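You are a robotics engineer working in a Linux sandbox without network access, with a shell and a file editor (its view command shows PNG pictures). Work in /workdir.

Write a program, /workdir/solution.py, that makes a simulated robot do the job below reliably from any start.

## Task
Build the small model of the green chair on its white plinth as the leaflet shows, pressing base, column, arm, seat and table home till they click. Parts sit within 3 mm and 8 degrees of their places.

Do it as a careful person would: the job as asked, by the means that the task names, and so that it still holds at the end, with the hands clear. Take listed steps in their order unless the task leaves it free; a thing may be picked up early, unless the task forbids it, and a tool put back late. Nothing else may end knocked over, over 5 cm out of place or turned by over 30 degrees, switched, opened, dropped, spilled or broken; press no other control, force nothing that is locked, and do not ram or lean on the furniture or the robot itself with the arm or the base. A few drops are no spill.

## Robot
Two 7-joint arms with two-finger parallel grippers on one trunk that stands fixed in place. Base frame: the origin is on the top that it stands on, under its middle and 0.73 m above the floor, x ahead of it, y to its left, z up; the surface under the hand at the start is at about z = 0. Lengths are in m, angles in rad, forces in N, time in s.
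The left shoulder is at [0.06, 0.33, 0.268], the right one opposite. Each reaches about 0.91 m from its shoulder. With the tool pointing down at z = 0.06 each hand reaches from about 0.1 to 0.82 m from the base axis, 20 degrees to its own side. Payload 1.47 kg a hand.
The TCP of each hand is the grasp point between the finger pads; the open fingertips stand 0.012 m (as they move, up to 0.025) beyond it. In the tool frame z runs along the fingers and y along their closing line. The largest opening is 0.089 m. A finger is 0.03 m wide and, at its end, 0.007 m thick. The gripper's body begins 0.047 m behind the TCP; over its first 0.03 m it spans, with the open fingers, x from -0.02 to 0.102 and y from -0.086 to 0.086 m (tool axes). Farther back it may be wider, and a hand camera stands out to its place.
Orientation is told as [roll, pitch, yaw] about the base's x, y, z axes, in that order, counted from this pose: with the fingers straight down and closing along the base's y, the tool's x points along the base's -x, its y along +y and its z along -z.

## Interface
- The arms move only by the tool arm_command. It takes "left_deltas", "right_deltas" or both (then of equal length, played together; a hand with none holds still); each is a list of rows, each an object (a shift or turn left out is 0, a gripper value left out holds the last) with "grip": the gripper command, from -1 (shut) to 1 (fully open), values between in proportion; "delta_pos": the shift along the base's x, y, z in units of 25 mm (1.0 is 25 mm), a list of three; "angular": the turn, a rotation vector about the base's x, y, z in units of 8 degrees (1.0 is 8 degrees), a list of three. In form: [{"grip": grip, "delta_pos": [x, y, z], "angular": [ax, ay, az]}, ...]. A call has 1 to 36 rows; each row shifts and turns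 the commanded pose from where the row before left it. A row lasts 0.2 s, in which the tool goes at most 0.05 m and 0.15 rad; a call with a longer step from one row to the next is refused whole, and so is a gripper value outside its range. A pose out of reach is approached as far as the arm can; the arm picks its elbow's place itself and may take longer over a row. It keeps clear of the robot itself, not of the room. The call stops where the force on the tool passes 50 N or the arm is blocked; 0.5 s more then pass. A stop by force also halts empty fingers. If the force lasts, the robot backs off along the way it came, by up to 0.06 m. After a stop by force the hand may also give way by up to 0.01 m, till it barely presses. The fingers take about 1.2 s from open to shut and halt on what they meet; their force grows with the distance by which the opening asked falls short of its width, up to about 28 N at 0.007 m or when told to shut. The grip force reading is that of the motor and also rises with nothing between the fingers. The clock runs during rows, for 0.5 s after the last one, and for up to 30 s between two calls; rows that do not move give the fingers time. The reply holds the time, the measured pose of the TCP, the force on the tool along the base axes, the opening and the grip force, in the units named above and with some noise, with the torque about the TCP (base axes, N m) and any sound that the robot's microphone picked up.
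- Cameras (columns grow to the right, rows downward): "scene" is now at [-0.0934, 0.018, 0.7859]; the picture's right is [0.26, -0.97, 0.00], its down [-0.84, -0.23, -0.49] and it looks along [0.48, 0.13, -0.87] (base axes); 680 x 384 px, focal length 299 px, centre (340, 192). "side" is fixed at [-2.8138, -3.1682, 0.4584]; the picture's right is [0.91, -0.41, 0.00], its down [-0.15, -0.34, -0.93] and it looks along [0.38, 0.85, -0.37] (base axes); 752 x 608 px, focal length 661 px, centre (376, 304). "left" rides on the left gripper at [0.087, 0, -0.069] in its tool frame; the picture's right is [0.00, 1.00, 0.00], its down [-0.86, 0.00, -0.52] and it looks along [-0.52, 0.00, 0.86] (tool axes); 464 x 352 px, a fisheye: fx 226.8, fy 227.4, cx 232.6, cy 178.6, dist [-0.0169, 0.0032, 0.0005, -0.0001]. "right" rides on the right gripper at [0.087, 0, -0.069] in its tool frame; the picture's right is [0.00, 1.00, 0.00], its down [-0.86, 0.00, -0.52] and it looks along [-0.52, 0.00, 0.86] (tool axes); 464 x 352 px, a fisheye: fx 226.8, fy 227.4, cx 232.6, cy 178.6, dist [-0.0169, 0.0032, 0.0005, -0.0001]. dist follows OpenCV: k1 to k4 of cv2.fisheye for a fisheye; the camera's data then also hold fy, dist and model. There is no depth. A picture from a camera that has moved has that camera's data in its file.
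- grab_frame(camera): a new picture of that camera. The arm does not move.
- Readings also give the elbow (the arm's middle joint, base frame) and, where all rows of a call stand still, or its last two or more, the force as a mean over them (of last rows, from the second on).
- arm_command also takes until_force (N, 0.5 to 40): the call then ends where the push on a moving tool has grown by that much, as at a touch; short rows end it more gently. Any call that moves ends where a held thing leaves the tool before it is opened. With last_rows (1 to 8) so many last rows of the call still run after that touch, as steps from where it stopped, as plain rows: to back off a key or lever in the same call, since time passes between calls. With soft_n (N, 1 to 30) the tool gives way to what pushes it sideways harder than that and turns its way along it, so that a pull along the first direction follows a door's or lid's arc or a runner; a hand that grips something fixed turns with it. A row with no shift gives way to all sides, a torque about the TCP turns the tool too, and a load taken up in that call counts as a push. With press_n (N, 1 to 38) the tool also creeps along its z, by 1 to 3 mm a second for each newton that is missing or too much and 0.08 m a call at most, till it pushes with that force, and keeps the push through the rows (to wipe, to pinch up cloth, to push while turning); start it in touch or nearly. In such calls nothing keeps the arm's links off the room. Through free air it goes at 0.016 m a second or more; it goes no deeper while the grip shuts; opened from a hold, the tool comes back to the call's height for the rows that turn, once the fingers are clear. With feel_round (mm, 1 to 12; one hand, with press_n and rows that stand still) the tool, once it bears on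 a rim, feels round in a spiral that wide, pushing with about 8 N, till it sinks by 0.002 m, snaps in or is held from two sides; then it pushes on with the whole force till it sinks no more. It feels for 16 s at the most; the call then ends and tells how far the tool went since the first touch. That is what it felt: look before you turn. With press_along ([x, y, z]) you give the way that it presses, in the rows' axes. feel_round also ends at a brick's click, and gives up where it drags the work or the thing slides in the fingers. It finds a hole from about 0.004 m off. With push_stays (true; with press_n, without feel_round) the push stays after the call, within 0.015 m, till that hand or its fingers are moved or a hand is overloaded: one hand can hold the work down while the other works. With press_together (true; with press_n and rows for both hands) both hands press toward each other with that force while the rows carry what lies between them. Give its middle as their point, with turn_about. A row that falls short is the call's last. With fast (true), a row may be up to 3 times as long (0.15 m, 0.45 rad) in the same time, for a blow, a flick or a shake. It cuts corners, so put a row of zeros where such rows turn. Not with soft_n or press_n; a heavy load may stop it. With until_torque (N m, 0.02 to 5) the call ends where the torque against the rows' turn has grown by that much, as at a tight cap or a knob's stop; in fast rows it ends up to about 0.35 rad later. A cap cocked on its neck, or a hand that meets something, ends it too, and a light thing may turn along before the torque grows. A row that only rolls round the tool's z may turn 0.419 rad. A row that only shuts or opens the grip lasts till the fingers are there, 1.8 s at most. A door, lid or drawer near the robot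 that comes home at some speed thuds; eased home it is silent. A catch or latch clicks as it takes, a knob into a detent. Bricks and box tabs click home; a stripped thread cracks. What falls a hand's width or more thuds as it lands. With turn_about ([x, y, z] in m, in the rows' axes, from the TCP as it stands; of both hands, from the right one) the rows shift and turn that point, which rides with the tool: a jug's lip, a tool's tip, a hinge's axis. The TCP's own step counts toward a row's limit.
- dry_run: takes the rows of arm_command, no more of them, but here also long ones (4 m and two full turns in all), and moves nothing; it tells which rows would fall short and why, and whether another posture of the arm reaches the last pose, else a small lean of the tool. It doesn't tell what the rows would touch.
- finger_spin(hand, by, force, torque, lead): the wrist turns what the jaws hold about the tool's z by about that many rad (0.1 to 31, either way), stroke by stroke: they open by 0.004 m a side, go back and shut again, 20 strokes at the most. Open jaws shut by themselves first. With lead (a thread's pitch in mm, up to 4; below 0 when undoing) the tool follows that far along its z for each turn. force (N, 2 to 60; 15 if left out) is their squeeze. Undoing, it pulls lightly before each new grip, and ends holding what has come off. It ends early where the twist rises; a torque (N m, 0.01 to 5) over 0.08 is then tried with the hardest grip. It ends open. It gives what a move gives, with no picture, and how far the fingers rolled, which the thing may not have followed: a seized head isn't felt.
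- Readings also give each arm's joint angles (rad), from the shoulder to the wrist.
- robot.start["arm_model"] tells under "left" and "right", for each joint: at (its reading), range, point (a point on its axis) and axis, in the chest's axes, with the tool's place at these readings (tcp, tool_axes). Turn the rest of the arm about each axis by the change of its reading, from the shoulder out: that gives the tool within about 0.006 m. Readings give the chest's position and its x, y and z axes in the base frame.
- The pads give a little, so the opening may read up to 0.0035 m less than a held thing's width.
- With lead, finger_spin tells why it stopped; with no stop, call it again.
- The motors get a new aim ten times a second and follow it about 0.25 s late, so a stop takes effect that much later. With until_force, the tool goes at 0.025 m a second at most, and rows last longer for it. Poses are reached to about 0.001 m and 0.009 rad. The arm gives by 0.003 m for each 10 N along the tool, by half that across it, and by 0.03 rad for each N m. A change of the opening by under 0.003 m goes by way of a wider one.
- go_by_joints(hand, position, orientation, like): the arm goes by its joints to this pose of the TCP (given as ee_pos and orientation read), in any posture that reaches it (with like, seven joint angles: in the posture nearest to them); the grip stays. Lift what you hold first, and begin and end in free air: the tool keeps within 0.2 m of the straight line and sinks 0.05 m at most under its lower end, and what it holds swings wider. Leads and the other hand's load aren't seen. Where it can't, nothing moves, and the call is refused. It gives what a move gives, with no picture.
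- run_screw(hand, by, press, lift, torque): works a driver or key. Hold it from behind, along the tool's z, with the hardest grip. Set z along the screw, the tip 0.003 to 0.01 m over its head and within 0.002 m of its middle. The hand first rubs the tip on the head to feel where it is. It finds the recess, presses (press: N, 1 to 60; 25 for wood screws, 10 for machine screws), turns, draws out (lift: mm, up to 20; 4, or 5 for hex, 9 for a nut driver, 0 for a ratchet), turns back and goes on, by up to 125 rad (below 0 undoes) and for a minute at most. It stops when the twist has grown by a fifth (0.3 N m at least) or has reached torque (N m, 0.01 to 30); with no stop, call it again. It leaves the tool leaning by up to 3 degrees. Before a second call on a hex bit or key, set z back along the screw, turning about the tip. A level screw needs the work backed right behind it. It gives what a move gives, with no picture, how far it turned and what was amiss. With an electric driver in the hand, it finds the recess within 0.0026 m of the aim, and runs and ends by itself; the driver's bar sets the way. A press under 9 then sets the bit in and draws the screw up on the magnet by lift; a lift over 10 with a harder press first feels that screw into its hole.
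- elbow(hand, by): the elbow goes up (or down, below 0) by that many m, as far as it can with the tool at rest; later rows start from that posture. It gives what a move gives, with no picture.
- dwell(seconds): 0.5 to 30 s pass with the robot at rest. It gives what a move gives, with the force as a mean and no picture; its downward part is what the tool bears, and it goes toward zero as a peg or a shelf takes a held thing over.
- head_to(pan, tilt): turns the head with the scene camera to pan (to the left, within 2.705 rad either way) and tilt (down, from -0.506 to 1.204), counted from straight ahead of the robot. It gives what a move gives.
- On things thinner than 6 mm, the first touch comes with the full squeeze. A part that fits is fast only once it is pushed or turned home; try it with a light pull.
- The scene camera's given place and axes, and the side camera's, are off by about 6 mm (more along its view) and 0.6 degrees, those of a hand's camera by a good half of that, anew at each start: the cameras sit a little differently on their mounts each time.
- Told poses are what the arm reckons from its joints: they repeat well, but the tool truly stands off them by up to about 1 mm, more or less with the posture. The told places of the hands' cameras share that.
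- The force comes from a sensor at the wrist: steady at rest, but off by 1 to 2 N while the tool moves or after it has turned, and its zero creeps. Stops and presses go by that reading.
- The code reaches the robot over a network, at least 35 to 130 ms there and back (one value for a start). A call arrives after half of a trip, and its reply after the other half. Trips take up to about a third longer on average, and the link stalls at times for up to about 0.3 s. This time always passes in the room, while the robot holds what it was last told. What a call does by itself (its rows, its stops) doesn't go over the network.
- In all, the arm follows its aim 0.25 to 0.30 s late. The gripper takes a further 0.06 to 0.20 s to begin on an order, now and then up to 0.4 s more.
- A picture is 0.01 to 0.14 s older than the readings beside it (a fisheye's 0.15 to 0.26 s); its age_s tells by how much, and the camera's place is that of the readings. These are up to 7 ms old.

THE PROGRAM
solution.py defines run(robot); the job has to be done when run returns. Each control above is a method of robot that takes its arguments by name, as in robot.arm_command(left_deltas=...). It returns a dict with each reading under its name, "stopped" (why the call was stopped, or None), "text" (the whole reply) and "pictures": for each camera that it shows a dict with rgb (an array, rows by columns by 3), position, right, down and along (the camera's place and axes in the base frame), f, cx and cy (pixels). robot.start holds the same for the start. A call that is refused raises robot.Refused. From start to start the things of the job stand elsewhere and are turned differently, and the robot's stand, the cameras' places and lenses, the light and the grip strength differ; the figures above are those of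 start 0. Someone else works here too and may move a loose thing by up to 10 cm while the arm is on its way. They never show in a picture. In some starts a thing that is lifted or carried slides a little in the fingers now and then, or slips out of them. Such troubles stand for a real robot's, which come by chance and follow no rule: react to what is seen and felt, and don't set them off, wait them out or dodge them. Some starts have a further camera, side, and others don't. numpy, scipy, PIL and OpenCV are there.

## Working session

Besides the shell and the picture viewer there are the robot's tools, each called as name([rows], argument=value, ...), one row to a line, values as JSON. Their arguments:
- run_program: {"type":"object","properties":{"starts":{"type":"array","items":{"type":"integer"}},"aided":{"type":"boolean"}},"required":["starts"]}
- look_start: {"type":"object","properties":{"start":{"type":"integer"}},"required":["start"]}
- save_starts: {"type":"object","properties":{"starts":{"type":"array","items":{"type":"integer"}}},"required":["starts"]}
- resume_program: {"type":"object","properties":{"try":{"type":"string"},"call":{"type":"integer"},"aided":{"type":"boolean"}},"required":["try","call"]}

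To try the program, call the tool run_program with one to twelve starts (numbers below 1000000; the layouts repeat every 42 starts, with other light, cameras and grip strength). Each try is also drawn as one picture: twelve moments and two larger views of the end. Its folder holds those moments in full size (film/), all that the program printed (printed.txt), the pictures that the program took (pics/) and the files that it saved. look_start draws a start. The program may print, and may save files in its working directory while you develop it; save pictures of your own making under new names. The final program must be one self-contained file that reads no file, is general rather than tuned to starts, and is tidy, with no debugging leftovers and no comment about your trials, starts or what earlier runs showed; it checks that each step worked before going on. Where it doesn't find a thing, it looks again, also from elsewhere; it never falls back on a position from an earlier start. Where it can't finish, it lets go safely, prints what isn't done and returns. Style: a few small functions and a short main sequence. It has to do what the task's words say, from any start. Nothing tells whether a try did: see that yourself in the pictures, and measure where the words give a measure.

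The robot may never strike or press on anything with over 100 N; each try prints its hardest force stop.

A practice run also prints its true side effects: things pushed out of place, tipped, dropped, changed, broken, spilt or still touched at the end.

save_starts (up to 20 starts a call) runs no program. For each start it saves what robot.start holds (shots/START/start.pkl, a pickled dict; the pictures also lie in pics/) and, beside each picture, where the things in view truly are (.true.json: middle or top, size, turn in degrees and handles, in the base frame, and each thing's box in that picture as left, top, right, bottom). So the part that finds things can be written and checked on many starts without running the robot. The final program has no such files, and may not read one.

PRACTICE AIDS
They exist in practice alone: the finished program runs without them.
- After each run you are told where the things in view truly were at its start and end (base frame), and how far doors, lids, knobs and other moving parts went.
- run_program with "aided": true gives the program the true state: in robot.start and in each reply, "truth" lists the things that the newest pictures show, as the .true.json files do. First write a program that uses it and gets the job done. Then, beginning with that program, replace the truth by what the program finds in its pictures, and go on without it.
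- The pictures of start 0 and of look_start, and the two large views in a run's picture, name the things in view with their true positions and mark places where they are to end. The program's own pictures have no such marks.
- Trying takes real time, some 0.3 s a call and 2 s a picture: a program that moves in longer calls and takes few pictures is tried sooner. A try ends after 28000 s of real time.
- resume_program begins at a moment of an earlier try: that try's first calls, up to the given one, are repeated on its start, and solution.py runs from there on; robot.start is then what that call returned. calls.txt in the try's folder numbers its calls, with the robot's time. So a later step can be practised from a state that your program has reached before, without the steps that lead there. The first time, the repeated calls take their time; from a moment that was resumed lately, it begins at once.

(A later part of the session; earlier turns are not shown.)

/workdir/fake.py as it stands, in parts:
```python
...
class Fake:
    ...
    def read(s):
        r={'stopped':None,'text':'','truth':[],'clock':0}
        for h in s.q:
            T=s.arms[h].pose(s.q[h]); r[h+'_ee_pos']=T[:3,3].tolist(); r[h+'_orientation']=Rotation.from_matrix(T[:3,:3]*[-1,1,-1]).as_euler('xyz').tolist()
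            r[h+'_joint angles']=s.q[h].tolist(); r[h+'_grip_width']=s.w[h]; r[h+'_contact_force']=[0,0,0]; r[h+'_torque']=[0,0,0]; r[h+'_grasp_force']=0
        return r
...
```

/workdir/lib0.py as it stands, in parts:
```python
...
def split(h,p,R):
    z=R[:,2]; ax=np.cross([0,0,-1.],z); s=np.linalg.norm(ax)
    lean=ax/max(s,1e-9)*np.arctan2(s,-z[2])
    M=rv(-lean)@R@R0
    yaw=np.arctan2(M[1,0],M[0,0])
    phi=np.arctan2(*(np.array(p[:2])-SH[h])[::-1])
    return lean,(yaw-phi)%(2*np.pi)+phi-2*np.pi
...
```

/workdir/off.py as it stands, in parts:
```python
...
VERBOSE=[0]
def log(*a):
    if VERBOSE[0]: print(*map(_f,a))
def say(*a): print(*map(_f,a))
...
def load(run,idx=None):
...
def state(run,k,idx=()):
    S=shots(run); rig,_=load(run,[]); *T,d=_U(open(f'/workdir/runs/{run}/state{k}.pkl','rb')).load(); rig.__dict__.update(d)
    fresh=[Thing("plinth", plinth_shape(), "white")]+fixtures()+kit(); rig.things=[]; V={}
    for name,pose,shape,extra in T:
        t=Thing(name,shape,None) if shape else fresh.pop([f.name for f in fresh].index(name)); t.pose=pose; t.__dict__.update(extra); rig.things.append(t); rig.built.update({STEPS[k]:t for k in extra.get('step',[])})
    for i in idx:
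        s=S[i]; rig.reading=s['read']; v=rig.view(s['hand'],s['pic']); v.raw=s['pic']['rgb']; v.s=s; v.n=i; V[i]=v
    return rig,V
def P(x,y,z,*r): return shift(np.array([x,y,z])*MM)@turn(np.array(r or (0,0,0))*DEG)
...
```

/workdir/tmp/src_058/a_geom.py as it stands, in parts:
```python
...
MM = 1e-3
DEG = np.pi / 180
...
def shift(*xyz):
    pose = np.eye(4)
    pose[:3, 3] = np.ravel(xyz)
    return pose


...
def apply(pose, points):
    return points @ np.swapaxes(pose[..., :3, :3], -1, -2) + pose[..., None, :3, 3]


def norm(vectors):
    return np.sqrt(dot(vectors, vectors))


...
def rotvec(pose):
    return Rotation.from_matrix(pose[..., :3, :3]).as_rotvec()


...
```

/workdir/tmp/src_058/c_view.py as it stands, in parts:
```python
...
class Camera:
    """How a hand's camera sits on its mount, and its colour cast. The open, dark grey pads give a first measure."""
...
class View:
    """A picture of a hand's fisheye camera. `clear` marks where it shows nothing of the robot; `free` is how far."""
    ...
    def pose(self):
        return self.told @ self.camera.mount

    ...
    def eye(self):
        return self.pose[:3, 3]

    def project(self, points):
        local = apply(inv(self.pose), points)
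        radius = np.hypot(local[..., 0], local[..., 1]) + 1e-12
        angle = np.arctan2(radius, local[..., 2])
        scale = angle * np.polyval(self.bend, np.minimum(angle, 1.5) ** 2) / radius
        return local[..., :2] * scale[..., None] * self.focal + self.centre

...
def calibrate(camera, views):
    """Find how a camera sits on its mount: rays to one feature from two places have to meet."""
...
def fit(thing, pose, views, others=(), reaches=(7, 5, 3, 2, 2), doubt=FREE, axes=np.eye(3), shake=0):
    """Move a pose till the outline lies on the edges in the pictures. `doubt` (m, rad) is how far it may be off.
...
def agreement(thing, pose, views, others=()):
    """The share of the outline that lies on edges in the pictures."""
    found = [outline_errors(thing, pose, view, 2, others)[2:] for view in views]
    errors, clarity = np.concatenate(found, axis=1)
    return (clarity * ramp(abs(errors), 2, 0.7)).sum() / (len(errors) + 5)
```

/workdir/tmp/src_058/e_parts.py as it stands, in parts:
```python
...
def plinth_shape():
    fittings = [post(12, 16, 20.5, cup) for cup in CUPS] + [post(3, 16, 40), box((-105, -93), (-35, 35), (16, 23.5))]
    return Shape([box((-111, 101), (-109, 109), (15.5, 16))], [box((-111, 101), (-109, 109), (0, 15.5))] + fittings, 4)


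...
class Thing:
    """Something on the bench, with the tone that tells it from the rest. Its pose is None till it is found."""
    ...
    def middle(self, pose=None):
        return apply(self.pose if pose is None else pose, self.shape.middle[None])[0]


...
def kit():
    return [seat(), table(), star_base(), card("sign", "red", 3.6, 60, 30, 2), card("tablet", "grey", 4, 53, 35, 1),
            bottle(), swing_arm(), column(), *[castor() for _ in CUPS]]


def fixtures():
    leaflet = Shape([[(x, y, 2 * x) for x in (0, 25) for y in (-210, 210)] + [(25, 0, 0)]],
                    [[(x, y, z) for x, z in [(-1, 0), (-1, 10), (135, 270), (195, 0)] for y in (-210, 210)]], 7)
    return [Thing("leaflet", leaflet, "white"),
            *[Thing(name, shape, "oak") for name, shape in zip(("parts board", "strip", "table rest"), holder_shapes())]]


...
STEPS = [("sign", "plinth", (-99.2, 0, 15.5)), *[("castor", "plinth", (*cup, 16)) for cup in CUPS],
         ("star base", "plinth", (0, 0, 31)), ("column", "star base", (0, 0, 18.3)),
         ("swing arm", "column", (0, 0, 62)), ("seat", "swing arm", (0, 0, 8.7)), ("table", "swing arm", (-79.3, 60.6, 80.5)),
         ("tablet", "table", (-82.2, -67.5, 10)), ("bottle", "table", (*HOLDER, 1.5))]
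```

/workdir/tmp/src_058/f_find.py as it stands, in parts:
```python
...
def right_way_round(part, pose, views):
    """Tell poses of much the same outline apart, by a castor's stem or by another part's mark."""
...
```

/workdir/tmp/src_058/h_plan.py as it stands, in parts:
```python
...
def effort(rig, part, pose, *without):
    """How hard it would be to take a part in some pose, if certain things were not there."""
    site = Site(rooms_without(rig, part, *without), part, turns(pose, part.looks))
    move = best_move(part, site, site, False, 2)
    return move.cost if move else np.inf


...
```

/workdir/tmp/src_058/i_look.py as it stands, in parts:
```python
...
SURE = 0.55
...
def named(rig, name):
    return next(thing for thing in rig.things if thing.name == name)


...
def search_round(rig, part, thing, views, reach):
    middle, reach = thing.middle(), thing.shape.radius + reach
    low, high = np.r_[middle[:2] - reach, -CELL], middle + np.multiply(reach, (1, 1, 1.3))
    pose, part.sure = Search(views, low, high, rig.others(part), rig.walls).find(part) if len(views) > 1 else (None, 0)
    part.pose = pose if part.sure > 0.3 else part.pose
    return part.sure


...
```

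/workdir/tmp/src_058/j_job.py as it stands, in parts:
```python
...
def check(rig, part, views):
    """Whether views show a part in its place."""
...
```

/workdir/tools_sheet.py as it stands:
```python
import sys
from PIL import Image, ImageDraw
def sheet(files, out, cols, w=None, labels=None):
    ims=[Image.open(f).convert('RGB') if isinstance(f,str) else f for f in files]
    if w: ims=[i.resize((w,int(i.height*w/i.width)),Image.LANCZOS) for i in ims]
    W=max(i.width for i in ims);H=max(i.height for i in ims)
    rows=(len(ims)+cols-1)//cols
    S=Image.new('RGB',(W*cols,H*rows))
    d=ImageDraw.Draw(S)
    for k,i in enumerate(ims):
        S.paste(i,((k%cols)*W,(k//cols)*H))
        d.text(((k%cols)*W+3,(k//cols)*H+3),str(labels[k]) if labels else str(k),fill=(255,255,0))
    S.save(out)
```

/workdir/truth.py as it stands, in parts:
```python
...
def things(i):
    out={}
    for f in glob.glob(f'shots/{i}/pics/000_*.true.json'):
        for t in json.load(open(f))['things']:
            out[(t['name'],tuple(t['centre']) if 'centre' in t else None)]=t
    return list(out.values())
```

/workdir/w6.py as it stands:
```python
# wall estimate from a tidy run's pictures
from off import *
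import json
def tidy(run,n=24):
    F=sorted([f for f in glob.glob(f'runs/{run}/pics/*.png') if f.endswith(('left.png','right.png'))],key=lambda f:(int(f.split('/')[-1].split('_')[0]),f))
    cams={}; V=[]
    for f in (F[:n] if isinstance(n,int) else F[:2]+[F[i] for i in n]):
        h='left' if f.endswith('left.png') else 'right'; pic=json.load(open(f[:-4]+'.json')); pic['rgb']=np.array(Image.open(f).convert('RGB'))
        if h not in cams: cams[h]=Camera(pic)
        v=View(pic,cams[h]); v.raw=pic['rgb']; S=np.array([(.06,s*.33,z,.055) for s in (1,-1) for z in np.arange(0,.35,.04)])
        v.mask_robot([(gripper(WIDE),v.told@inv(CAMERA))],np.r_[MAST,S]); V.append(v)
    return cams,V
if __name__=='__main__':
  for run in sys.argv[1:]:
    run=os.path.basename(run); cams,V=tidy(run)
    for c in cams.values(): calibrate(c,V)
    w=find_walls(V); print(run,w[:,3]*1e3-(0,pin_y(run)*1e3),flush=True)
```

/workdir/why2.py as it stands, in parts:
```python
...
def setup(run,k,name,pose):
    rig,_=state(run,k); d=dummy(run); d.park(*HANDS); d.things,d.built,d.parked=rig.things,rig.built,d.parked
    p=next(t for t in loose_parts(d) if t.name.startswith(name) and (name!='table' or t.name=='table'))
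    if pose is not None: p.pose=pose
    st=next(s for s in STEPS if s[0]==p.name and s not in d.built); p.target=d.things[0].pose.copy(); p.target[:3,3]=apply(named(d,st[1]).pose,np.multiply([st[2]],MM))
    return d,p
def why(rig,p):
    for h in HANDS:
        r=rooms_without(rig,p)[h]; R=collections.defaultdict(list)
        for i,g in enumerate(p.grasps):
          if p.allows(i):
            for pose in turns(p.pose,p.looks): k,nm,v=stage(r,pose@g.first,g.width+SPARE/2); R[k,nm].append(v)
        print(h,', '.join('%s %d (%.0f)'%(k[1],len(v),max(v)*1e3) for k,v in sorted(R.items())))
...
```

```bash
cd /workdir && cat > w8.py <<'E'
from w6 import *
ims=[]
for run,idx in (('058_start782806',[157,158,159,160,161,162,163,164]),('058_start407007',[140,141,142,143,144,145,146,147])):
    cams,V=tidy(run,idx)
    for k,v in enumerate(V[2:]):
        c=np.array([.247,.098,.219+(.04 if 0<k<4 else 0)]) if k else np.array([.266,-.084,.03] if '782' in run else [.236,-.12,.03])
        m=v.project(c[None])[0]; s=340/(227*.11/norm(c-v.eye))
        im=cv2.warpAffine(v.raw,np.array([[s,0,170-s*m[0]],[0,s,170-s*m[1]]]),(340,340),flags=cv2.INTER_CUBIC)[::-1,::-1]
        ims.append(Image.fromarray((255*(im/max(np.percentile(im,99),1)).clip(0,1)**.75).astype(np.uint8)))
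sheet(ims,'tmp/a.png',4)
E
OMP_NUM_THREADS=1 python w8.py; sed -n '/^def right_way_round/,/^class Search/p' src/f_find.py; grep -n "def credit" -A16 src/f_find.py
```

```text
def right_way_round(part, pose, views):
    """Tell poses of much the same outline apart, by a castor's stem or by another part's mark."""
    def mark(view):
        blue, square = view.rgb[..., 2], np.ones([int(8 * MM / PIXEL / norm(view.eye - pose[:3, 3]) + 2) | 1] * 2)
        if part.name in ("sign", "column"):
            return cv2.morphologyEx(blue, cv2.MORPH_TOPHAT if part.name == "sign" else cv2.MORPH_GRADIENT, square).clip(0, 0.6)
        return tones(view.rgb)["dark"] if part.name == "table" else -blue.clip(0.4, 1)

    if part.name == "castor":
        centre = apply(pose, 8 * MM * Z[None])[0]
        stem = stem_direction(centre, views)
        tilt = np.interp(np.arccos(stem[2]) / DEG, (12, 14, 60, 72, 95, 105), (0, 14, 60, 90, 90, 129))  # as it can rest
        return shift(centre) @ turn(Z * np.arctan2(stem[1], stem[0])) @ turn(Y * tilt * DEG) @ shift(-8 * MM * Z)
    if part.name in MARKS and (part.name != "column" or pose[2, 2] < 0.9):
        poses = pose @ [np.eye(4), *(part.twins or half_turns(part.shape.middle / MM, [X, Y, Z]))]
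        upright = poses[:, 2, 2].round() * (part.name != "table")
        as_before = 0 if part.pose is None else poses[:, :3, 1] @ part.pose[:3, 1]
        pose = poses[np.argmax(upright + marked(part, poses, MARKS[part.name], views, mark) + 1e-4 * as_before)]
    return tool_pose(pose[:3, 3], pose[:3, 2], np.cross(Z, pose[:3, 2])) if part.looks == ROUND and pose[2, 2] < 0.9 else pose


def stem_stands(pose, views):
    """Whether steep views show the bright tip of a castor's stem, against its black body, just over some place."""
    offsets = lattice((-0.007, -0.007, 0), (0.007, 0.007, 0), 0.5 * MM).reshape(-1, 1, 3)
    tip, body = (np.log(0.06 + np.array([sample(view.rgb[..., 2], view.project(apply(pose, lathe([ring]) * MM) + offsets))
                                         for view in views])) for ring in ((1, 21.5), (4.3, 16)))
    contrast = (tip.mean(-1) - np.percentile(body, 70, axis=-1)).mean(0)
    log("  stem", contrast.max(), offsets[contrast.argmax()] / MM)
    return contrast.max() > 0.55 and norm(offsets[contrast.argmax(), 0]) < 3.5 * MM


def grounded(part, pose, views, others):
    """Refit a part that seems to rest on the bench or on a board, so that it does."""
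    gaps = apply(pose, part.shape.corners)[:, 2].min() - np.array([0, BOARD * MM])
    gap = min(gaps, key=abs)
    return fit(part, shift(-Z * gap) @ pose, views, others, (4, 2), LEVEL) if abs(gap) < 3 * MM and part.shape.radius < 0.05 else pose


class Search:
138:def credit(thing, pose, views, others):
139-    """How believable a pose is: its outline is seen, and the thing neither hovers nor sinks into the bench or another."""
140-    points = apply(pose, thing.shape.corners)
141-    gaps = np.min([other.distance(points) for other in others], 0)
142-    gap, sunk = min(points[:, 2].min(), max(gaps.min(), 0)), np.mean(gaps < 0)
143-    return agreement(thing, pose, views, others) - 0.3 * ramp(abs(gap), 2 * MM, 8 * MM) - 0.5 * ramp(sunk, 0.5, 0.7)
144-
145-
146-def marked(part, poses, points, views, image):
147-    """For each pose, the mean of an image (a function of the view) at those points (mm) of a part that it shows."""
148-    scores = np.zeros(len(poses))
149-    for view in views:
150-        values = sample(image(view), view.project(apply(poses, points * MM)))
151-        for k, eye in enumerate(apply(inv(poses), view.eye[None])[:, 0]):
152-            scores[k] += np.mean(values[k] * (part.shape.depth(eye, unit(points * MM - eye)) > norm(points * MM - eye) - 3 * MM))
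153-    return scores / len(views)
154-
```

View /workdir/tmp/a.png

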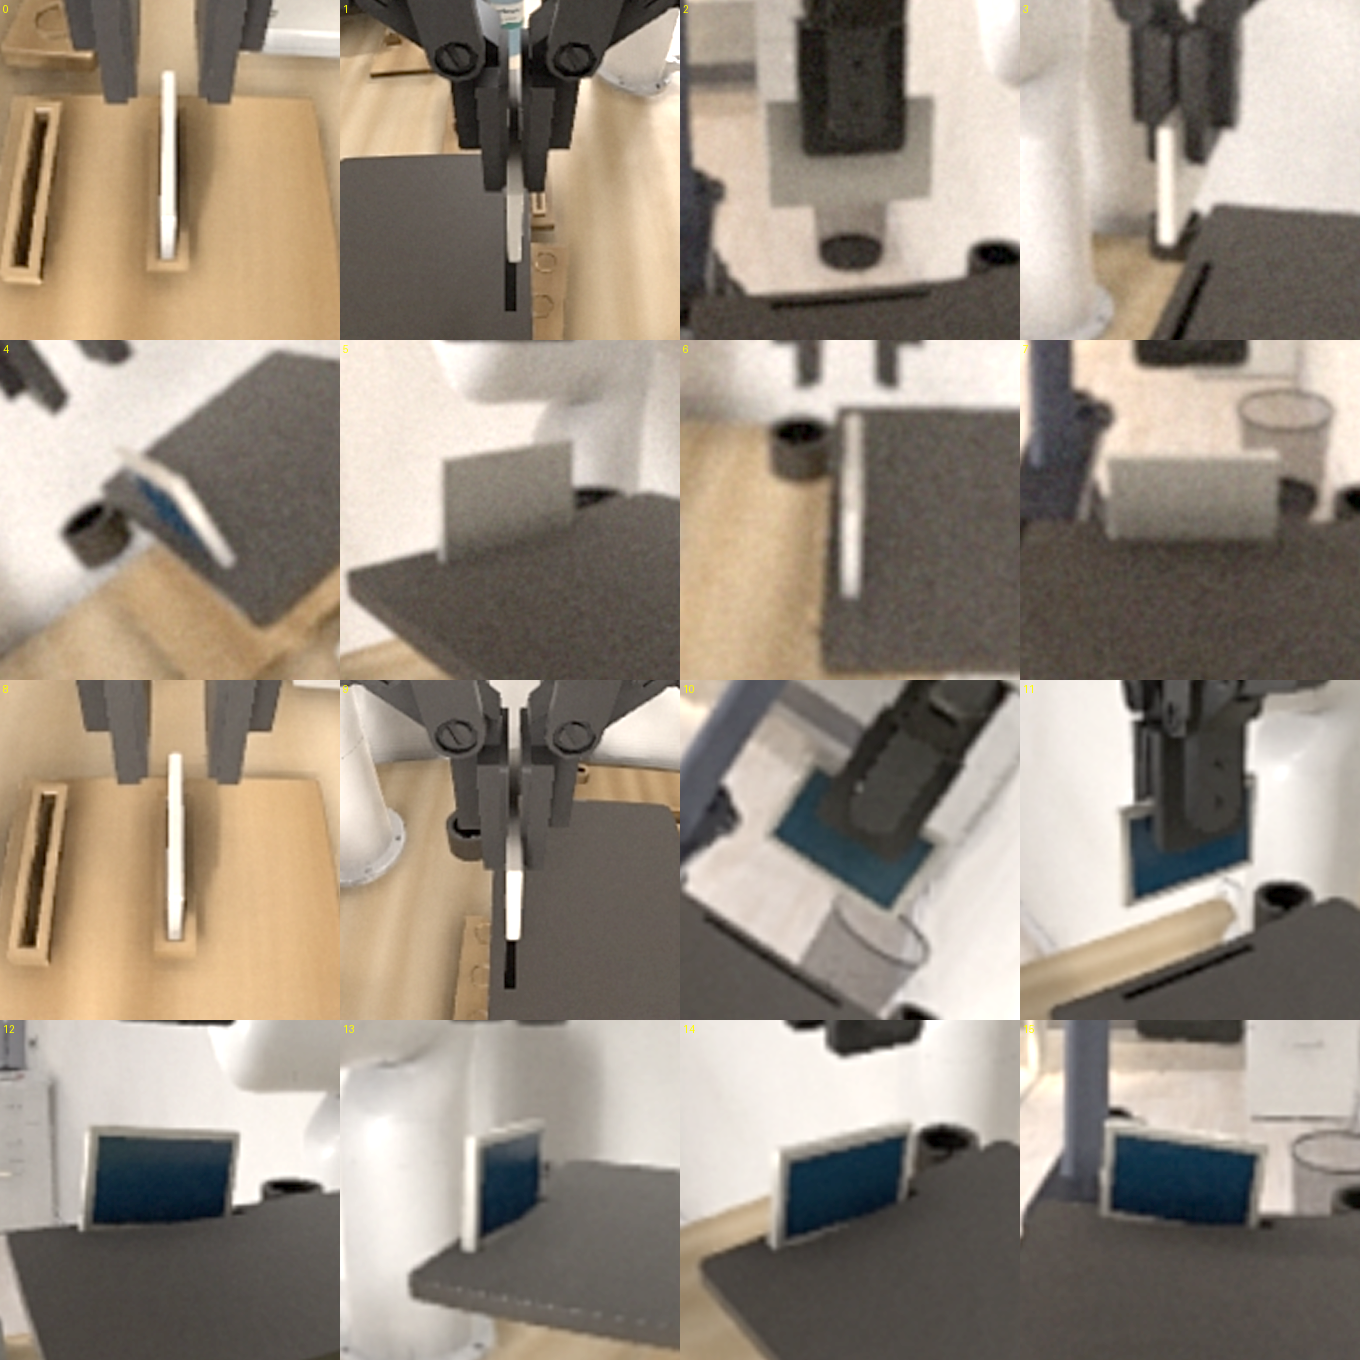

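```bash
cd /workdir && diff tmp/src_055/f_find.py src/f_find.py; sed -n '/^def outline_errors/,$p' src/c_view.py | head -100; cat > w9.py <<'E'
from why2 import *
from w6 import tidy
for run,groups in (('058_start782806',[(154,155,156),(167,168,169)]),('058_start407007',[(137,138,139),(150,151,152)])):
    cams,V0=tidy(run,[*range(2,24),*sum(groups,())])
    for c in cams.values(): calibrate(c,V0[:24])
    rig,p=setup('053_start29',11,'tablet',None); say(run,'target',p.target)
    for g in range(2):
        V=V0[24+3*g:27+3*g]; p.pose=p.target.copy() if g else P(266,-84,12) if '782' in run else P(236,-120,12)
        VERBOSE[0]=1; s=search_round(rig,p,p,V,0.02); VERBOSE[0]=0; say('  found',p.pose,s,[(v.eye-p.middle()).round(2).tolist() for v in V])
        if g:
            why(rig,p); say('effort',effort(rig,p,p.pose)); p.pose=p.target.copy(); why(rig,p); say('effort at target',effort(rig,p,p.pose))
E
OMP_NUM_THREADS=1 timeout 280 python w9.py 2>&1 | cut -c1-260
```

```text
188c188,190
<         pose = poses[np.argmax(marked(part, poses, MARKS[part.name], views, mark) + poses[:, 2, 2].round() * (part.name != "table"))]
---
>         upright = poses[:, 2, 2].round() * (part.name != "table")
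>         as_before = 0 if part.pose is None else poses[:, :3, 1] @ part.pose[:3, 1]
>         pose = poses[np.argmax(upright + marked(part, poses, MARKS[part.name], views, mark) + 1e-4 * as_before)]
def outline_errors(thing, pose, view, reach, others):
    """Points of a thing's outline, their outward directions, how far out the picture's edge lies, and how clearly."""
    points, out = thing.shape.outline(apply(inv(pose), view.eye[None])[0], PIXEL)
    points, out = apply(pose, points), out @ pose[:3, :3].T
    pixels, ranges = view.project(points), norm(points - view.eye)
    across = view.project(points + out * PIXEL * ranges[:, None]) - pixels
    shown = sample(view.free, pixels[:, None] + across[:, None] * [[-2], [2]]).min(1, initial=9) > ranges
    for other in others:
        shown &= other.shape.depth(view.eye, unit(points - view.eye), other.pose) > ranges - 0.004
    steps = np.arange(-reach - 2, reach + 2.1, 0.5)
    colours = sample(view.rgb, pixels[shown, None] + across[shown, None] * steps[:, None])
    tone, inner = tones(colours)[thing.tone], np.arange(3, len(steps) - 3)
    contrast = norm(colours[:, inner + 1] - colours[:, inner - 1])
    fall = np.maximum(tone[:, inner - 3] - tone[:, inner + 3], 0)
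    strength = np.minimum(contrast / (norm(colours[:, inner]) + 0.3) * 8, 1.5) * (fall + 0.15 * tone[:, inner - 3])
    before, peak, after = contrast[:, :-2], contrast[:, 1:-1], contrast[:, 2:]
    strength = strength[:, 1:-1] * (peak >= before) * (peak > after)
    offset = steps[4:-4] + 0.25 * (after - before) / np.maximum(2 * peak - before - after, 1e-6)
    best = np.arange(len(tone)), (strength / (1 + (steps[4:-4] / reach) ** 2)).argmax(1)
    return points[shown], out[shown], np.clip(offset[best], -reach, reach), ramp(strength[best], 0.03, 0.35)


def fit(thing, pose, views, others=(), reaches=(7, 5, 3, 2, 2), doubt=FREE, axes=np.eye(3), shake=0):
    """Move a pose till the outline lies on the edges in the pictures. `doubt` (m, rad) is how far it may be off.

    The search begins `shake` times as far off. Each picture's own place is taken to be a little off too.
    """
    def stepped(step):
        return shift(thing.middle(pose) + step[:3]) @ turn(step[3:]) @ shift(-thing.middle(pose)) @ pose

    axes, doubt = np.kron(np.eye(2), axes), np.repeat(doubt, 6 // len(doubt))
    moved = axes @ RANDOM.normal(0, shake * doubt)
    pose = stepped(moved)
    for reach in reaches:
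        middle, stiffness = thing.middle(pose), axes / doubt ** 2 @ axes.T
        pull = -stiffness @ moved
        for view in views:
            points, out, errors, clarity = outline_errors(thing, pose, view, reach, others)
            rates = np.c_[out, np.cross(points - middle, out)] / (PIXEL * norm(points - view.eye))[:, None]
            weights = clarity / (1 + (errors / (0.4 * reach)) ** 2)
            own, sight = rates.T * weights @ rates, unit(middle - view.eye)
            play = np.linalg.inv(np.eye(3) * (0.5 * MM) ** 2 + np.outer(sight, sight) * (6 * MM) ** 2)
            share = np.eye(6) - own[:, :3] @ np.linalg.solve(own[:3, :3] + play, np.eye(3, 6))
            stiffness, pull = stiffness + share @ own, pull + share @ (rates.T * weights @ errors)
        step = np.linalg.solve(stiffness, pull)
        pose, moved = stepped(step), moved + step
    return pose


def agreement(thing, pose, views, others=()):
    """The share of the outline that lies on edges in the pictures."""
    found = [outline_errors(thing, pose, view, 2, others)[2:] for view in views]
    errors, clarity = np.concatenate(found, axis=1)
    return (clarity * ramp(abs(errors), 2, 0.7)).sum() / (len(errors) + 5)


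058_start782806 target <[248.4, 98.4, 200.9] [-0.0, -0.0, -0.2]>
tablet 0.8139 1 <[278.0, -85.6, 12.0] [-0.0, -0.0, -0.4]> 0.6639 1 <[266.0, -84.0, 12.0] [0.0, 0.0, 0.0]>
  found <[278.0, -85.6, 12.0] [-0.0, -0.0, -0.4]> 1 [[-0.01, -0.13, 0.09], [0.14, 0.07, 0.07], [-0.12, 0.03, 0.12]]
tablet 0.8267 1 <[278.0, -85.6, 12.0] [-0.0, -0.0, -0.4]> 0.6767 1 <[248.4, 98.4, 200.9] [-0.0, -0.0, -0.2]>
  found <[278.0, -85.6, 12.0] [-0.0, -0.0, -0.4]> 1 [[-0.05, 0.06, 0.26], [-0.15, 0.11, 0.26], [0.09, 0.16, 0.26]]
left bench 270 (-2), arm 43 (18), ends 14 (44), OK 131 (0)
right bench 270 (-2), ik 6 (0), arm 35 (15), ends 10 (44), OK 137 (0)
effort 0.08293
left things 190 (0), ik 54 (0), arm 104 (7), ends 2 (249), OK 108 (0)
right things 190 (0), arm 120 (16), ends 22 (70), OK 126 (0)
effort at target 0.0001469
058_start407007 target <[248.4, 98.4, 200.9] [-0.0, -0.0, -0.2]>
tablet 0.8175 1 <[278.0, -85.6, 12.0] [-0.0, -0.0, -0.4]> 0.6675 1 <[236.0, -120.0, 12.0] [0.0, 0.0, 0.0]>
  found <[278.0, -85.6, 12.0] [-0.0, -0.0, -0.4]> 1 [[-0.08, 0.06, 0.14], [0.08, -0.11, 0.07], [-0.06, -0.12, 0.13]]
tablet 0.9028 1 <[278.0, -85.6, 12.0] [-0.0, -0.0, -0.4]> 0.7528 1 <[248.4, 98.4, 200.9] [-0.0, -0.0, -0.2]>
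  found <[278.0, -85.6, 12.0] [-0.0, 0.0, 179.6]> 1 [[-0.15, 0.19, 0.34], [0.06, 0.28, 0.31], [0.04, 0.08, 0.32]]
left bench 270 (-2), arm 43 (18), ends 14 (44), OK 131 (0)
right bench 270 (-2), ik 6 (0), arm 35 (15), ends 10 (44), OK 137 (0)
effort 0.08225
left things 190 (0), ik 54 (0), arm 104 (7), ends 2 (249), OK 108 (0)
right things 190 (0), arm 120 (16), ends 22 (70), OK 126 (0)
effort at target 0.0001469
```

```bash
cd /workdir && cat > w9.py <<'E'
from w6 import *
def rig11():
    rig,_=state('053_start29',11); p=named(rig,'tablet'); p.target=rig.things[0].pose.copy(); p.target[:3,3]=apply(named(rig,'table').pose,np.multiply([STEPS[11][2]],MM)); return rig,p
if __name__=='__main__':
  for run,groups in (('058_start782806',[(154,155,156),(167,168,169),(170,171,172)]),('058_start407007',[(137,138,139),(150,151,152),(153,154,155)]))[int(sys.argv[1]):][:1]:
    cams,V0=tidy(run,[*range(2,24),*sum(groups,())])
    for c in cams.values(): calibrate(c,V0[:24])
    rig,p=rig11(); say(run,'target',p.target)
    for g in range(3):
        V=V0[24+3*g:27+3*g]; p.pose=p.target.copy() if g else P(266,-84,12) if '782' in run else P(236,-120,12)
        VERBOSE[0]=1; s=search_round(rig,p,p,V,0.02); VERBOSE[0]=0; say('  found',p.pose,s,[(v.eye-p.middle()).round(2).tolist() for v in V])
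E
export OMP_NUM_THREADS=1; (timeout 280 python w9.py 0 2>&1 | cut -c1-260 > tmp/o0 &) ; timeout 280 python w9.py 1 2>&1 | cut -c1-260; sleep 2; cat tmp/o0; sed -n '/^def blobs/,/^def credit/p' src/f_find.py; ls -d runs/05[0-4]_* | wc -l
```

```text
058_start407007 target <[248.4, 98.4, 200.9] [-0.0, -0.0, -0.2]>
tablet 0.6761 0.7289 <[238.2, -120.2, 12.5] [0.1, -1.3, 0.5]> 0.8261 0.01625 <[276.6, -88.9, 12.0] [-0.0, -0.0, -0.4]>
  found <[238.2, -120.1, 12.1] [0.1, -1.3, 0.5]> 0.7289 [[-0.04, 0.1, 0.14], [0.12, -0.07, 0.07], [-0.02, -0.09, 0.13]]
tablet 0.7548 0.3345 <[249.5, 93.9, 204.3] [-3.8, -4.0, 0.6]> 0.7514 0.3345 <[249.5, 93.9, 204.3] [-3.8, -4.0, 0.6]>
  found <[249.5, 93.9, 204.3] [-3.8, -4.0, 0.6]> 0.3345 [[-0.12, 0.01, 0.14], [0.09, 0.1, 0.12], [0.07, -0.1, 0.12]]
tablet 0.5641 0.3575 <[316.0, 166.4, 17.4] [-66.4, -67.3, -82.6]> 0.5562 0.3524 <[316.0, 166.3, 17.2] [-66.7, -66.4, -84.6]>
  found <[315.6, 166.7, 17.4] [-63.2, 63.1, 60.6]> 0.3575 [[-0.15, -0.18, 0.04], [-0.13, -0.27, 0.18], [-0.19, -0.27, 0.16]]
058_start782806 target <[248.4, 98.4, 200.9] [-0.0, -0.0, -0.2]>
tablet 0.7873 0.6609 <[265.3, -83.8, 12.0] [-0.0, -0.0, 1.2]> 0.6373 0.7151 <[265.2, -83.8, 13.0] [0.1, 0.2, 1.1]>
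  found <[265.3, -83.9, 12.0] [-0.0, -0.0, -178.6]> 0.6609 [[0.01, -0.13, 0.09], [0.15, 0.07, 0.07], [-0.11, 0.03, 0.12]]
tablet 0.5835 0.7695 <[295.7, 106.5, 4.8] [119.5, 0.4, 133.3]> 0.5593 0.7495 <[295.9, 135.3, 5.3] [-118.0, 2.2, -132.6]>
  found <[296.7, 107.8, 2.4] [-0.2, 83.7, -1.1]> 0.7695 [[-0.09, -0.13, 0.28], [-0.19, -0.09, 0.29], [0.05, -0.03, 0.29]]
tablet 0.7516 0.5428 <[238.9, 97.6, 203.0] [0.5, 13.4, 0.6]> 0.7497 0.5428 <[238.9, 97.6, 203.0] [0.5, 13.4, 0.6]>
  found <[238.9, 97.6, 203.0] [0.5, 13.4, 0.6]> 0.5428 [[0.12, 0.08, 0.25], [0.03, -0.25, 0.18], [-0.15, 0.04, 0.24]]
def blobs(volume, radius):
    """The cells round which most of a volume's weight lies within about a radius."""
    weight = [ndimage.gaussian_filter(np.maximum(volume, 0), share * radius / CELL, truncate=2.5, mode="nearest")
              for share in (0.4, 1)]
    weight = weight[0] - 0.8 * weight[1]
    peaks = np.argwhere((weight == ndimage.maximum_filter(weight, 5)) & (weight > 0.02 * weight.max()))
    return peaks[np.argsort(-weight[tuple(peaks.T)])[:6]]


def likely_poses(part, volume, cell, place):
    """Climb from many random poses round a cell to a few, with scores, in which a part fills the blob there."""
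    size, local = part.shape.radius, probes(part.shape)
    pivot, first = local[:len(local) // 2].mean(0), np.maximum(cell - int(2 * size / CELL) - 4, 0)
    volume = volume[tuple(map(slice, first, cell + int(2 * size / CELL) + 5))]
    count, offsets = int(80 + 3000 * size), (np.argwhere(volume > -1) + first - cell) * CELL
    weights = np.maximum(volume.ravel(), 1e-6) ** 2 * (norm(offsets) < 1.2 * size)
    turns, places = part.guesses(20 * count).as_matrix(), RANDOM.choice(offsets, 20 * count, p=weights / weights.sum())
    places -= dot(turns, RANDOM.choice(local[:len(local) // 2] - pivot, (20 * count, 1)))
    for blur in (0.12, 0.06, 0):
        blurred = ndimage.gaussian_filter(volume, blur * size / CELL)
        for _ in range(8):
            tries = max(3, count // len(places)) if len(places) <= count else 1
            steps = RANDOM.normal(0, MM + 0.6 * blur * size, (len(places), tries, 6)) * (np.arange(tries) > 0)[:, None]
            swings = Rotation.from_rotvec(steps[..., 3:].reshape(-1, 3) / (size + 0.01)).as_matrix()
            turns, places = swings.reshape(-1, tries, 3, 3) @ turns[:, None], places[:, None] + steps[..., :3]
            cells = (turns @ (local - pivot).T + places[..., None]) / CELL + (cell - first)[:, None]
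            on, beside = np.split(ndimage.map_coordinates(blurred, np.moveaxis(cells, 2, 0), order=1, mode="nearest"), 2, -1)
            scores = on.mean(-1) - np.maximum(beside, 0).mean(-1) * (1 - 6 * blur)
            keep = np.argsort(-scores.max(1))[:int(np.clip(0.85 * len(places), 16, count))]
            turns, places, scores = (values[keep, scores.argmax(1)[keep]] for values in (turns, places, scores))
    found = []
    for score, attitude, offset in zip(scores, turns, places):
        pose = shift(place + offset) @ turn(rotvec(attitude)) @ shift(-pivot)
        if len(found) < 4 and all(apart(part.shape, pose, other) > 0.12 * size + MM for _, other in found):
            found.append((score, pose))
    return found


def credit(thing, pose, views, others):
17
```

```bash
cd /workdir && cat > w10.py <<'E'
# tablet measurements on recorded dev runs
from off import *
import re
def cases(run):
    L=open(f'runs/{run}/log.txt').read(); 
    if '=== STEP 11' not in L or not os.path.exists(f'runs/{run}/state11.pkl'): return
    L=L.split('=== STEP 11')[1].split('=== STEP 12')[0]; r={}
    if 'move tablet True' not in L.split('in hand')[0]: return
    for key in ('tablet','in hand','check'):
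        m=re.search(r' p(\d+)\] '+key,L)
        if not m: return
        r[key]=int(m.group(1))
    return r
def truth(V):
    return next((np.array(t['centre']) for v in V[::-1] for t in v.s['truth'] or [] if 'tablet' in t['name']),None)
if __name__=='__main__':
  runs=[os.path.basename(p) for p in sorted(glob.glob('runs/04[5-9]_*')+glob.glob('runs/05[0-4]_*')) if os.path.exists(p+'/log.txt')]
  out=[]
  for run in runs[int(sys.argv[1])::2]:
    r=cases(run)
    if not r: continue
    a,b,c=r['tablet'],r['in hand'],r['check']
    rig,V=state(run,11,[*range(a-3,a),*range(b-3,b),c-2,c-1]); p=named(rig,'tablet')
    G=[[V[i] for i in R] for R in (range(a-3,a),range(b-3,b),(c-2,c-1))]
    T=[truth(g) for g in G]
    if any(t is None for t in T): continue
    for g in G:
        for v in g: v.s=None
    out.append((run,[[{**v.__dict__,'camera':v.camera.__dict__} for v in g] for g in G],T,[(t.name,t.pose) for t in rig.others(p) if t.name not in('clutter','unseen')]))
  pickle.dump(out,open(f'tmp/tab{sys.argv[1]}.pkl','wb')); print(len(out))
E
cat > w11.py <<'E'
from off import *
def data(k):
    fresh={t.name:t for t in [Thing("plinth", plinth_shape(), "white")]+fixtures()+kit()}
    for run,G,T,O in pickle.load(open(f'tmp/tab{k}.pkl','rb')):
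        def mk(d):
            v=View.__new__(View); v.__dict__.update(d); v.camera=Camera.__new__(Camera); v.camera.__dict__.update(d['camera']); return v
        others=[]
        for n,pose in O: t=copy.copy(fresh[n]); t.pose=pose; others.append(t)
        yield run,[[mk(d) for d in g] for g in G],[shift(t-.0175*Z) for t in T],others,fresh['tablet']
if __name__=='__main__':
  for run,G,T,others,p in data(sys.argv[1]):
    p.pose=None; s=run[:3]+run[9:]+' way'
    for g,t in zip(G,T): s+=' '+''.join('+' if right_way_round(p,t,vs)[0,0]>0 else '-' for vs in [g]+[[v] for v in g])
    E=[]
    for dy in (-3,0,3):
        best=-1
        for shake in [0]+[2]*5:
            q=fit(p,shift(Y*dy*MM)@T[1],G[1],others,(12,8,5,3,2,2),(0.5*MM,0.003,0.0015,0.1,0.02,0.01),np.eye(3),shake)
            if (a:=agreement(p,q,G[1],others))>best+.1: best,pose=a,q
            if best>SURE: break
        E.append('%.1f'%((pose-T[1])[1,3]/MM))
    s+=' hand %s %.2f'%(' '.join(E),best)
    p.pose=shift((MM,-2*MM,0))@T[2]; p.target=T[2]; rig=types.SimpleNamespace(others=lambda *a:others); globals()['vs_truth']=0
    import off; off.vs_truth=lambda *a:''
    ok=check(rig,p,G[2]); s+=' check %s %s %.2f %.0f'%(ok,((p.pose-T[2])[:3,3]/MM).round(1),p.sure,norm(rotvec(p.pose))/DEG)
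    s+=' pick %.2f'%agreement(p,fit(p,T[0],G[0],others),G[0],others)
    print(s,flush=True)
E
export OMP_NUM_THREADS=1; (python w10.py 0 && python w11.py 0) > tmp/o0 2>&1 & (python w10.py 1 && python w11.py 1) > tmp/o1 2>&1; wait; cat tmp/o0 tmp/o1 | cut -c1-150 | tail -50
```

```text
17
04618 way +-+- ---- --- hand -1.4 0.6 0.8 0.27 check True [-1.3 -0.4 -1.1] 0.80 1 pick 0.80
04620 way +-++ +++- --- hand -0.8 -0.7 -0.6 0.45 check True [-1.9  0.6 -0.9] 0.71 3 pick 0.87
0471 way +-++ -+-- --- hand -0.5 -0.3 -0.1 0.33 check True [-1.4 -1.2 -1.4] 0.85 1 pick 0.88
04714 way +-++ -+-- --- hand -1.6 -0.6 1.6 0.25 check True [ 0.3 -0.9  1.7] 0.57 1 pick 0.90
04726 way ++-- +++- --- hand -0.7 -0.5 -0.3 0.28 check True [1.2 0.4 0.9] 0.60 2 pick 0.74
04740 way +-+- ---- --- hand -1.1 -1.0 -0.9 0.50 check True [-1.5 -1.5  0.3] 0.67 2 pick 0.83
04813 way +--+ ---- +-+ hand -0.6 -0.5 -0.2 0.23 check True [ 0.3 -1.5 -1.3] 0.45 1 pick 0.80
0486 way ++-- -++- +-+ hand 0.1 0.4 0.6 0.36 check True [-0.2 -0.2 -0.9] 0.61 0 pick 0.65
04915 way ++-- ++-- --- hand -0.0 0.1 0.2 0.38 check True [-0.4  0.3  0.8] 0.63 1 pick 0.85
04927 way +-++ +++- --- hand 0.4 0.5 0.7 0.29 check True [ 0.2  0.1 -1.8] 0.70 1 pick 0.88
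04931 way +++- -+-- +-+ hand -1.8 -1.6 -1.6 0.38 check True [-0.2  0.1 -2. ] 0.46 1 pick 0.86
05033 way +-+- ---- --- hand -0.3 -0.7 0.0 0.43 check True [-0.3 -0.7  0.2] 0.80 1 pick 0.68
05036 way +-+- ++-- --- hand 0.8 1.0 1.1 0.47 check True [-0.1 -0.7 -0.7] 0.77 1 pick 0.91
05329 way ++-+ ---- --- hand -1.0 -0.9 -0.9 0.51 check True [-0.5 -1.5 -1.2] 0.74 2 pick 0.89
05441 way ++-- ---- ++- hand -0.5 -0.0 0.3 0.33 check True [-0.4 -0.5 -1.4] 0.52 0 pick 0.82
05450 way +-++ -+-- --- hand -1.2 0.1 0.3 0.33 check True [-0.7 -1.4 -1.8] 0.84 1 pick 0.82
05481 way +-+- -+-- +-+ hand 0.1 0.3 0.6 0.26 check True [-1.   0.3 -1.1] 0.64 0 pick 0.73
20
04611 way +++- -+-- --- hand -0.0 0.1 0.2 0.34 check True [-1.2 -0.7 -0.7] 0.72 2 pick 0.74
04617 way +--+ -+-- --- hand 0.6 0.7 0.9 0.44 check True [-1.1 -0.1 -1.5] 0.82 1 pick 0.82
04622 way +-++ -+-- ++- hand -0.6 -0.2 0.4 0.34 check True [-0.4 -0.4 -1.8] 0.49 1 pick 0.90
04712 way ++-- -+-- --- hand -0.5 -0.3 0.7 0.30 check True [-0.8 -0.4 -0.7] 0.78 1 pick 0.86
0472 way +-+- -+-- ++- hand 0.5 0.6 0.7 0.22 check True [ 1.   0.9 -0.2] 0.48 1 pick 0.91
0474 way ++-+ -+-- --- hand -0.4 -0.2 0.0 0.29 check True [ 0.2 -1.2  1.6] 0.53 2 pick 0.76
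0483 way +-+- -+-- +-+ hand 0.3 0.4 0.5 0.46 check True [-0.3 -0.3 -0.6] 0.55 0 pick 0.83
0485 way ++-- -+-- --- hand 0.1 0.2 0.2 0.36 check True [-0.7 -1.5 -0.6] 0.82 0 pick 0.87
0489 way ++-- -+-- ++- hand -0.4 -0.3 -0.1 0.36 check True [-0.4 -0.3 -0.1] 0.58 0 pick 0.88
04921 way +-+- -+-- --- hand -0.2 1.1 1.5 0.24 check True [-1.3  0.2  0.5] 0.51 2 pick 0.65
04924 way +-+- -+-- ++- hand -0.5 -0.5 -0.4 0.62 check True [ 0.1  0.7 -0.8] 0.46 0 pick 0.84
04930 way ++-+ ++-+ --- hand 0.7 0.8 0.9 0.48 check True [-1.5 -0.5 -1.9] 0.73 1 pick 0.90
05028 way +-++ -+-- --- hand -1.3 -0.9 -0.9 0.28 check True [-0.  -0.7 -1.4] 0.83 1 pick 0.87
05032 way +-++ -+-- --- hand -0.9 -0.8 -0.6 0.36 check True [-0.8 -0.2  0. ] 0.73 2 pick 0.78
05037 way +-++ -+-- +-+ hand -1.0 -0.8 -0.2 0.29 check True [-1.   0.3  0.7] 0.54 0 pick 0.85
05232 way ++-+ ++-- --- hand -1.6 -0.4 -0.9 0.22 check True [-1.  -0.4 -1.3] 0.81 1 pick 0.79
05438 way +-+- --++ --- hand -0.4 0.7 0.7 0.28 check True [-0.1 -0.7 -0.2] 0.66 1 pick 0.81
05449 way ++-+ -+-- ++- hand 1.9 2.5 2.7 0.31 check True [-0.1 -0.4 -1.5] 0.47 0 pick 0.85
05452 way ++-- -+-- --- hand -1.9 0.3 0.3 0.33 check True [-0.2 -0.3  0.1] 0.54 2 pick 0.71
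05484 way +-++ -+-- --- hand -2.5 -2.2 -1.9 0.33 check True [-0.9 -0.  -1.1] 0.85 1 pick 0.67
```

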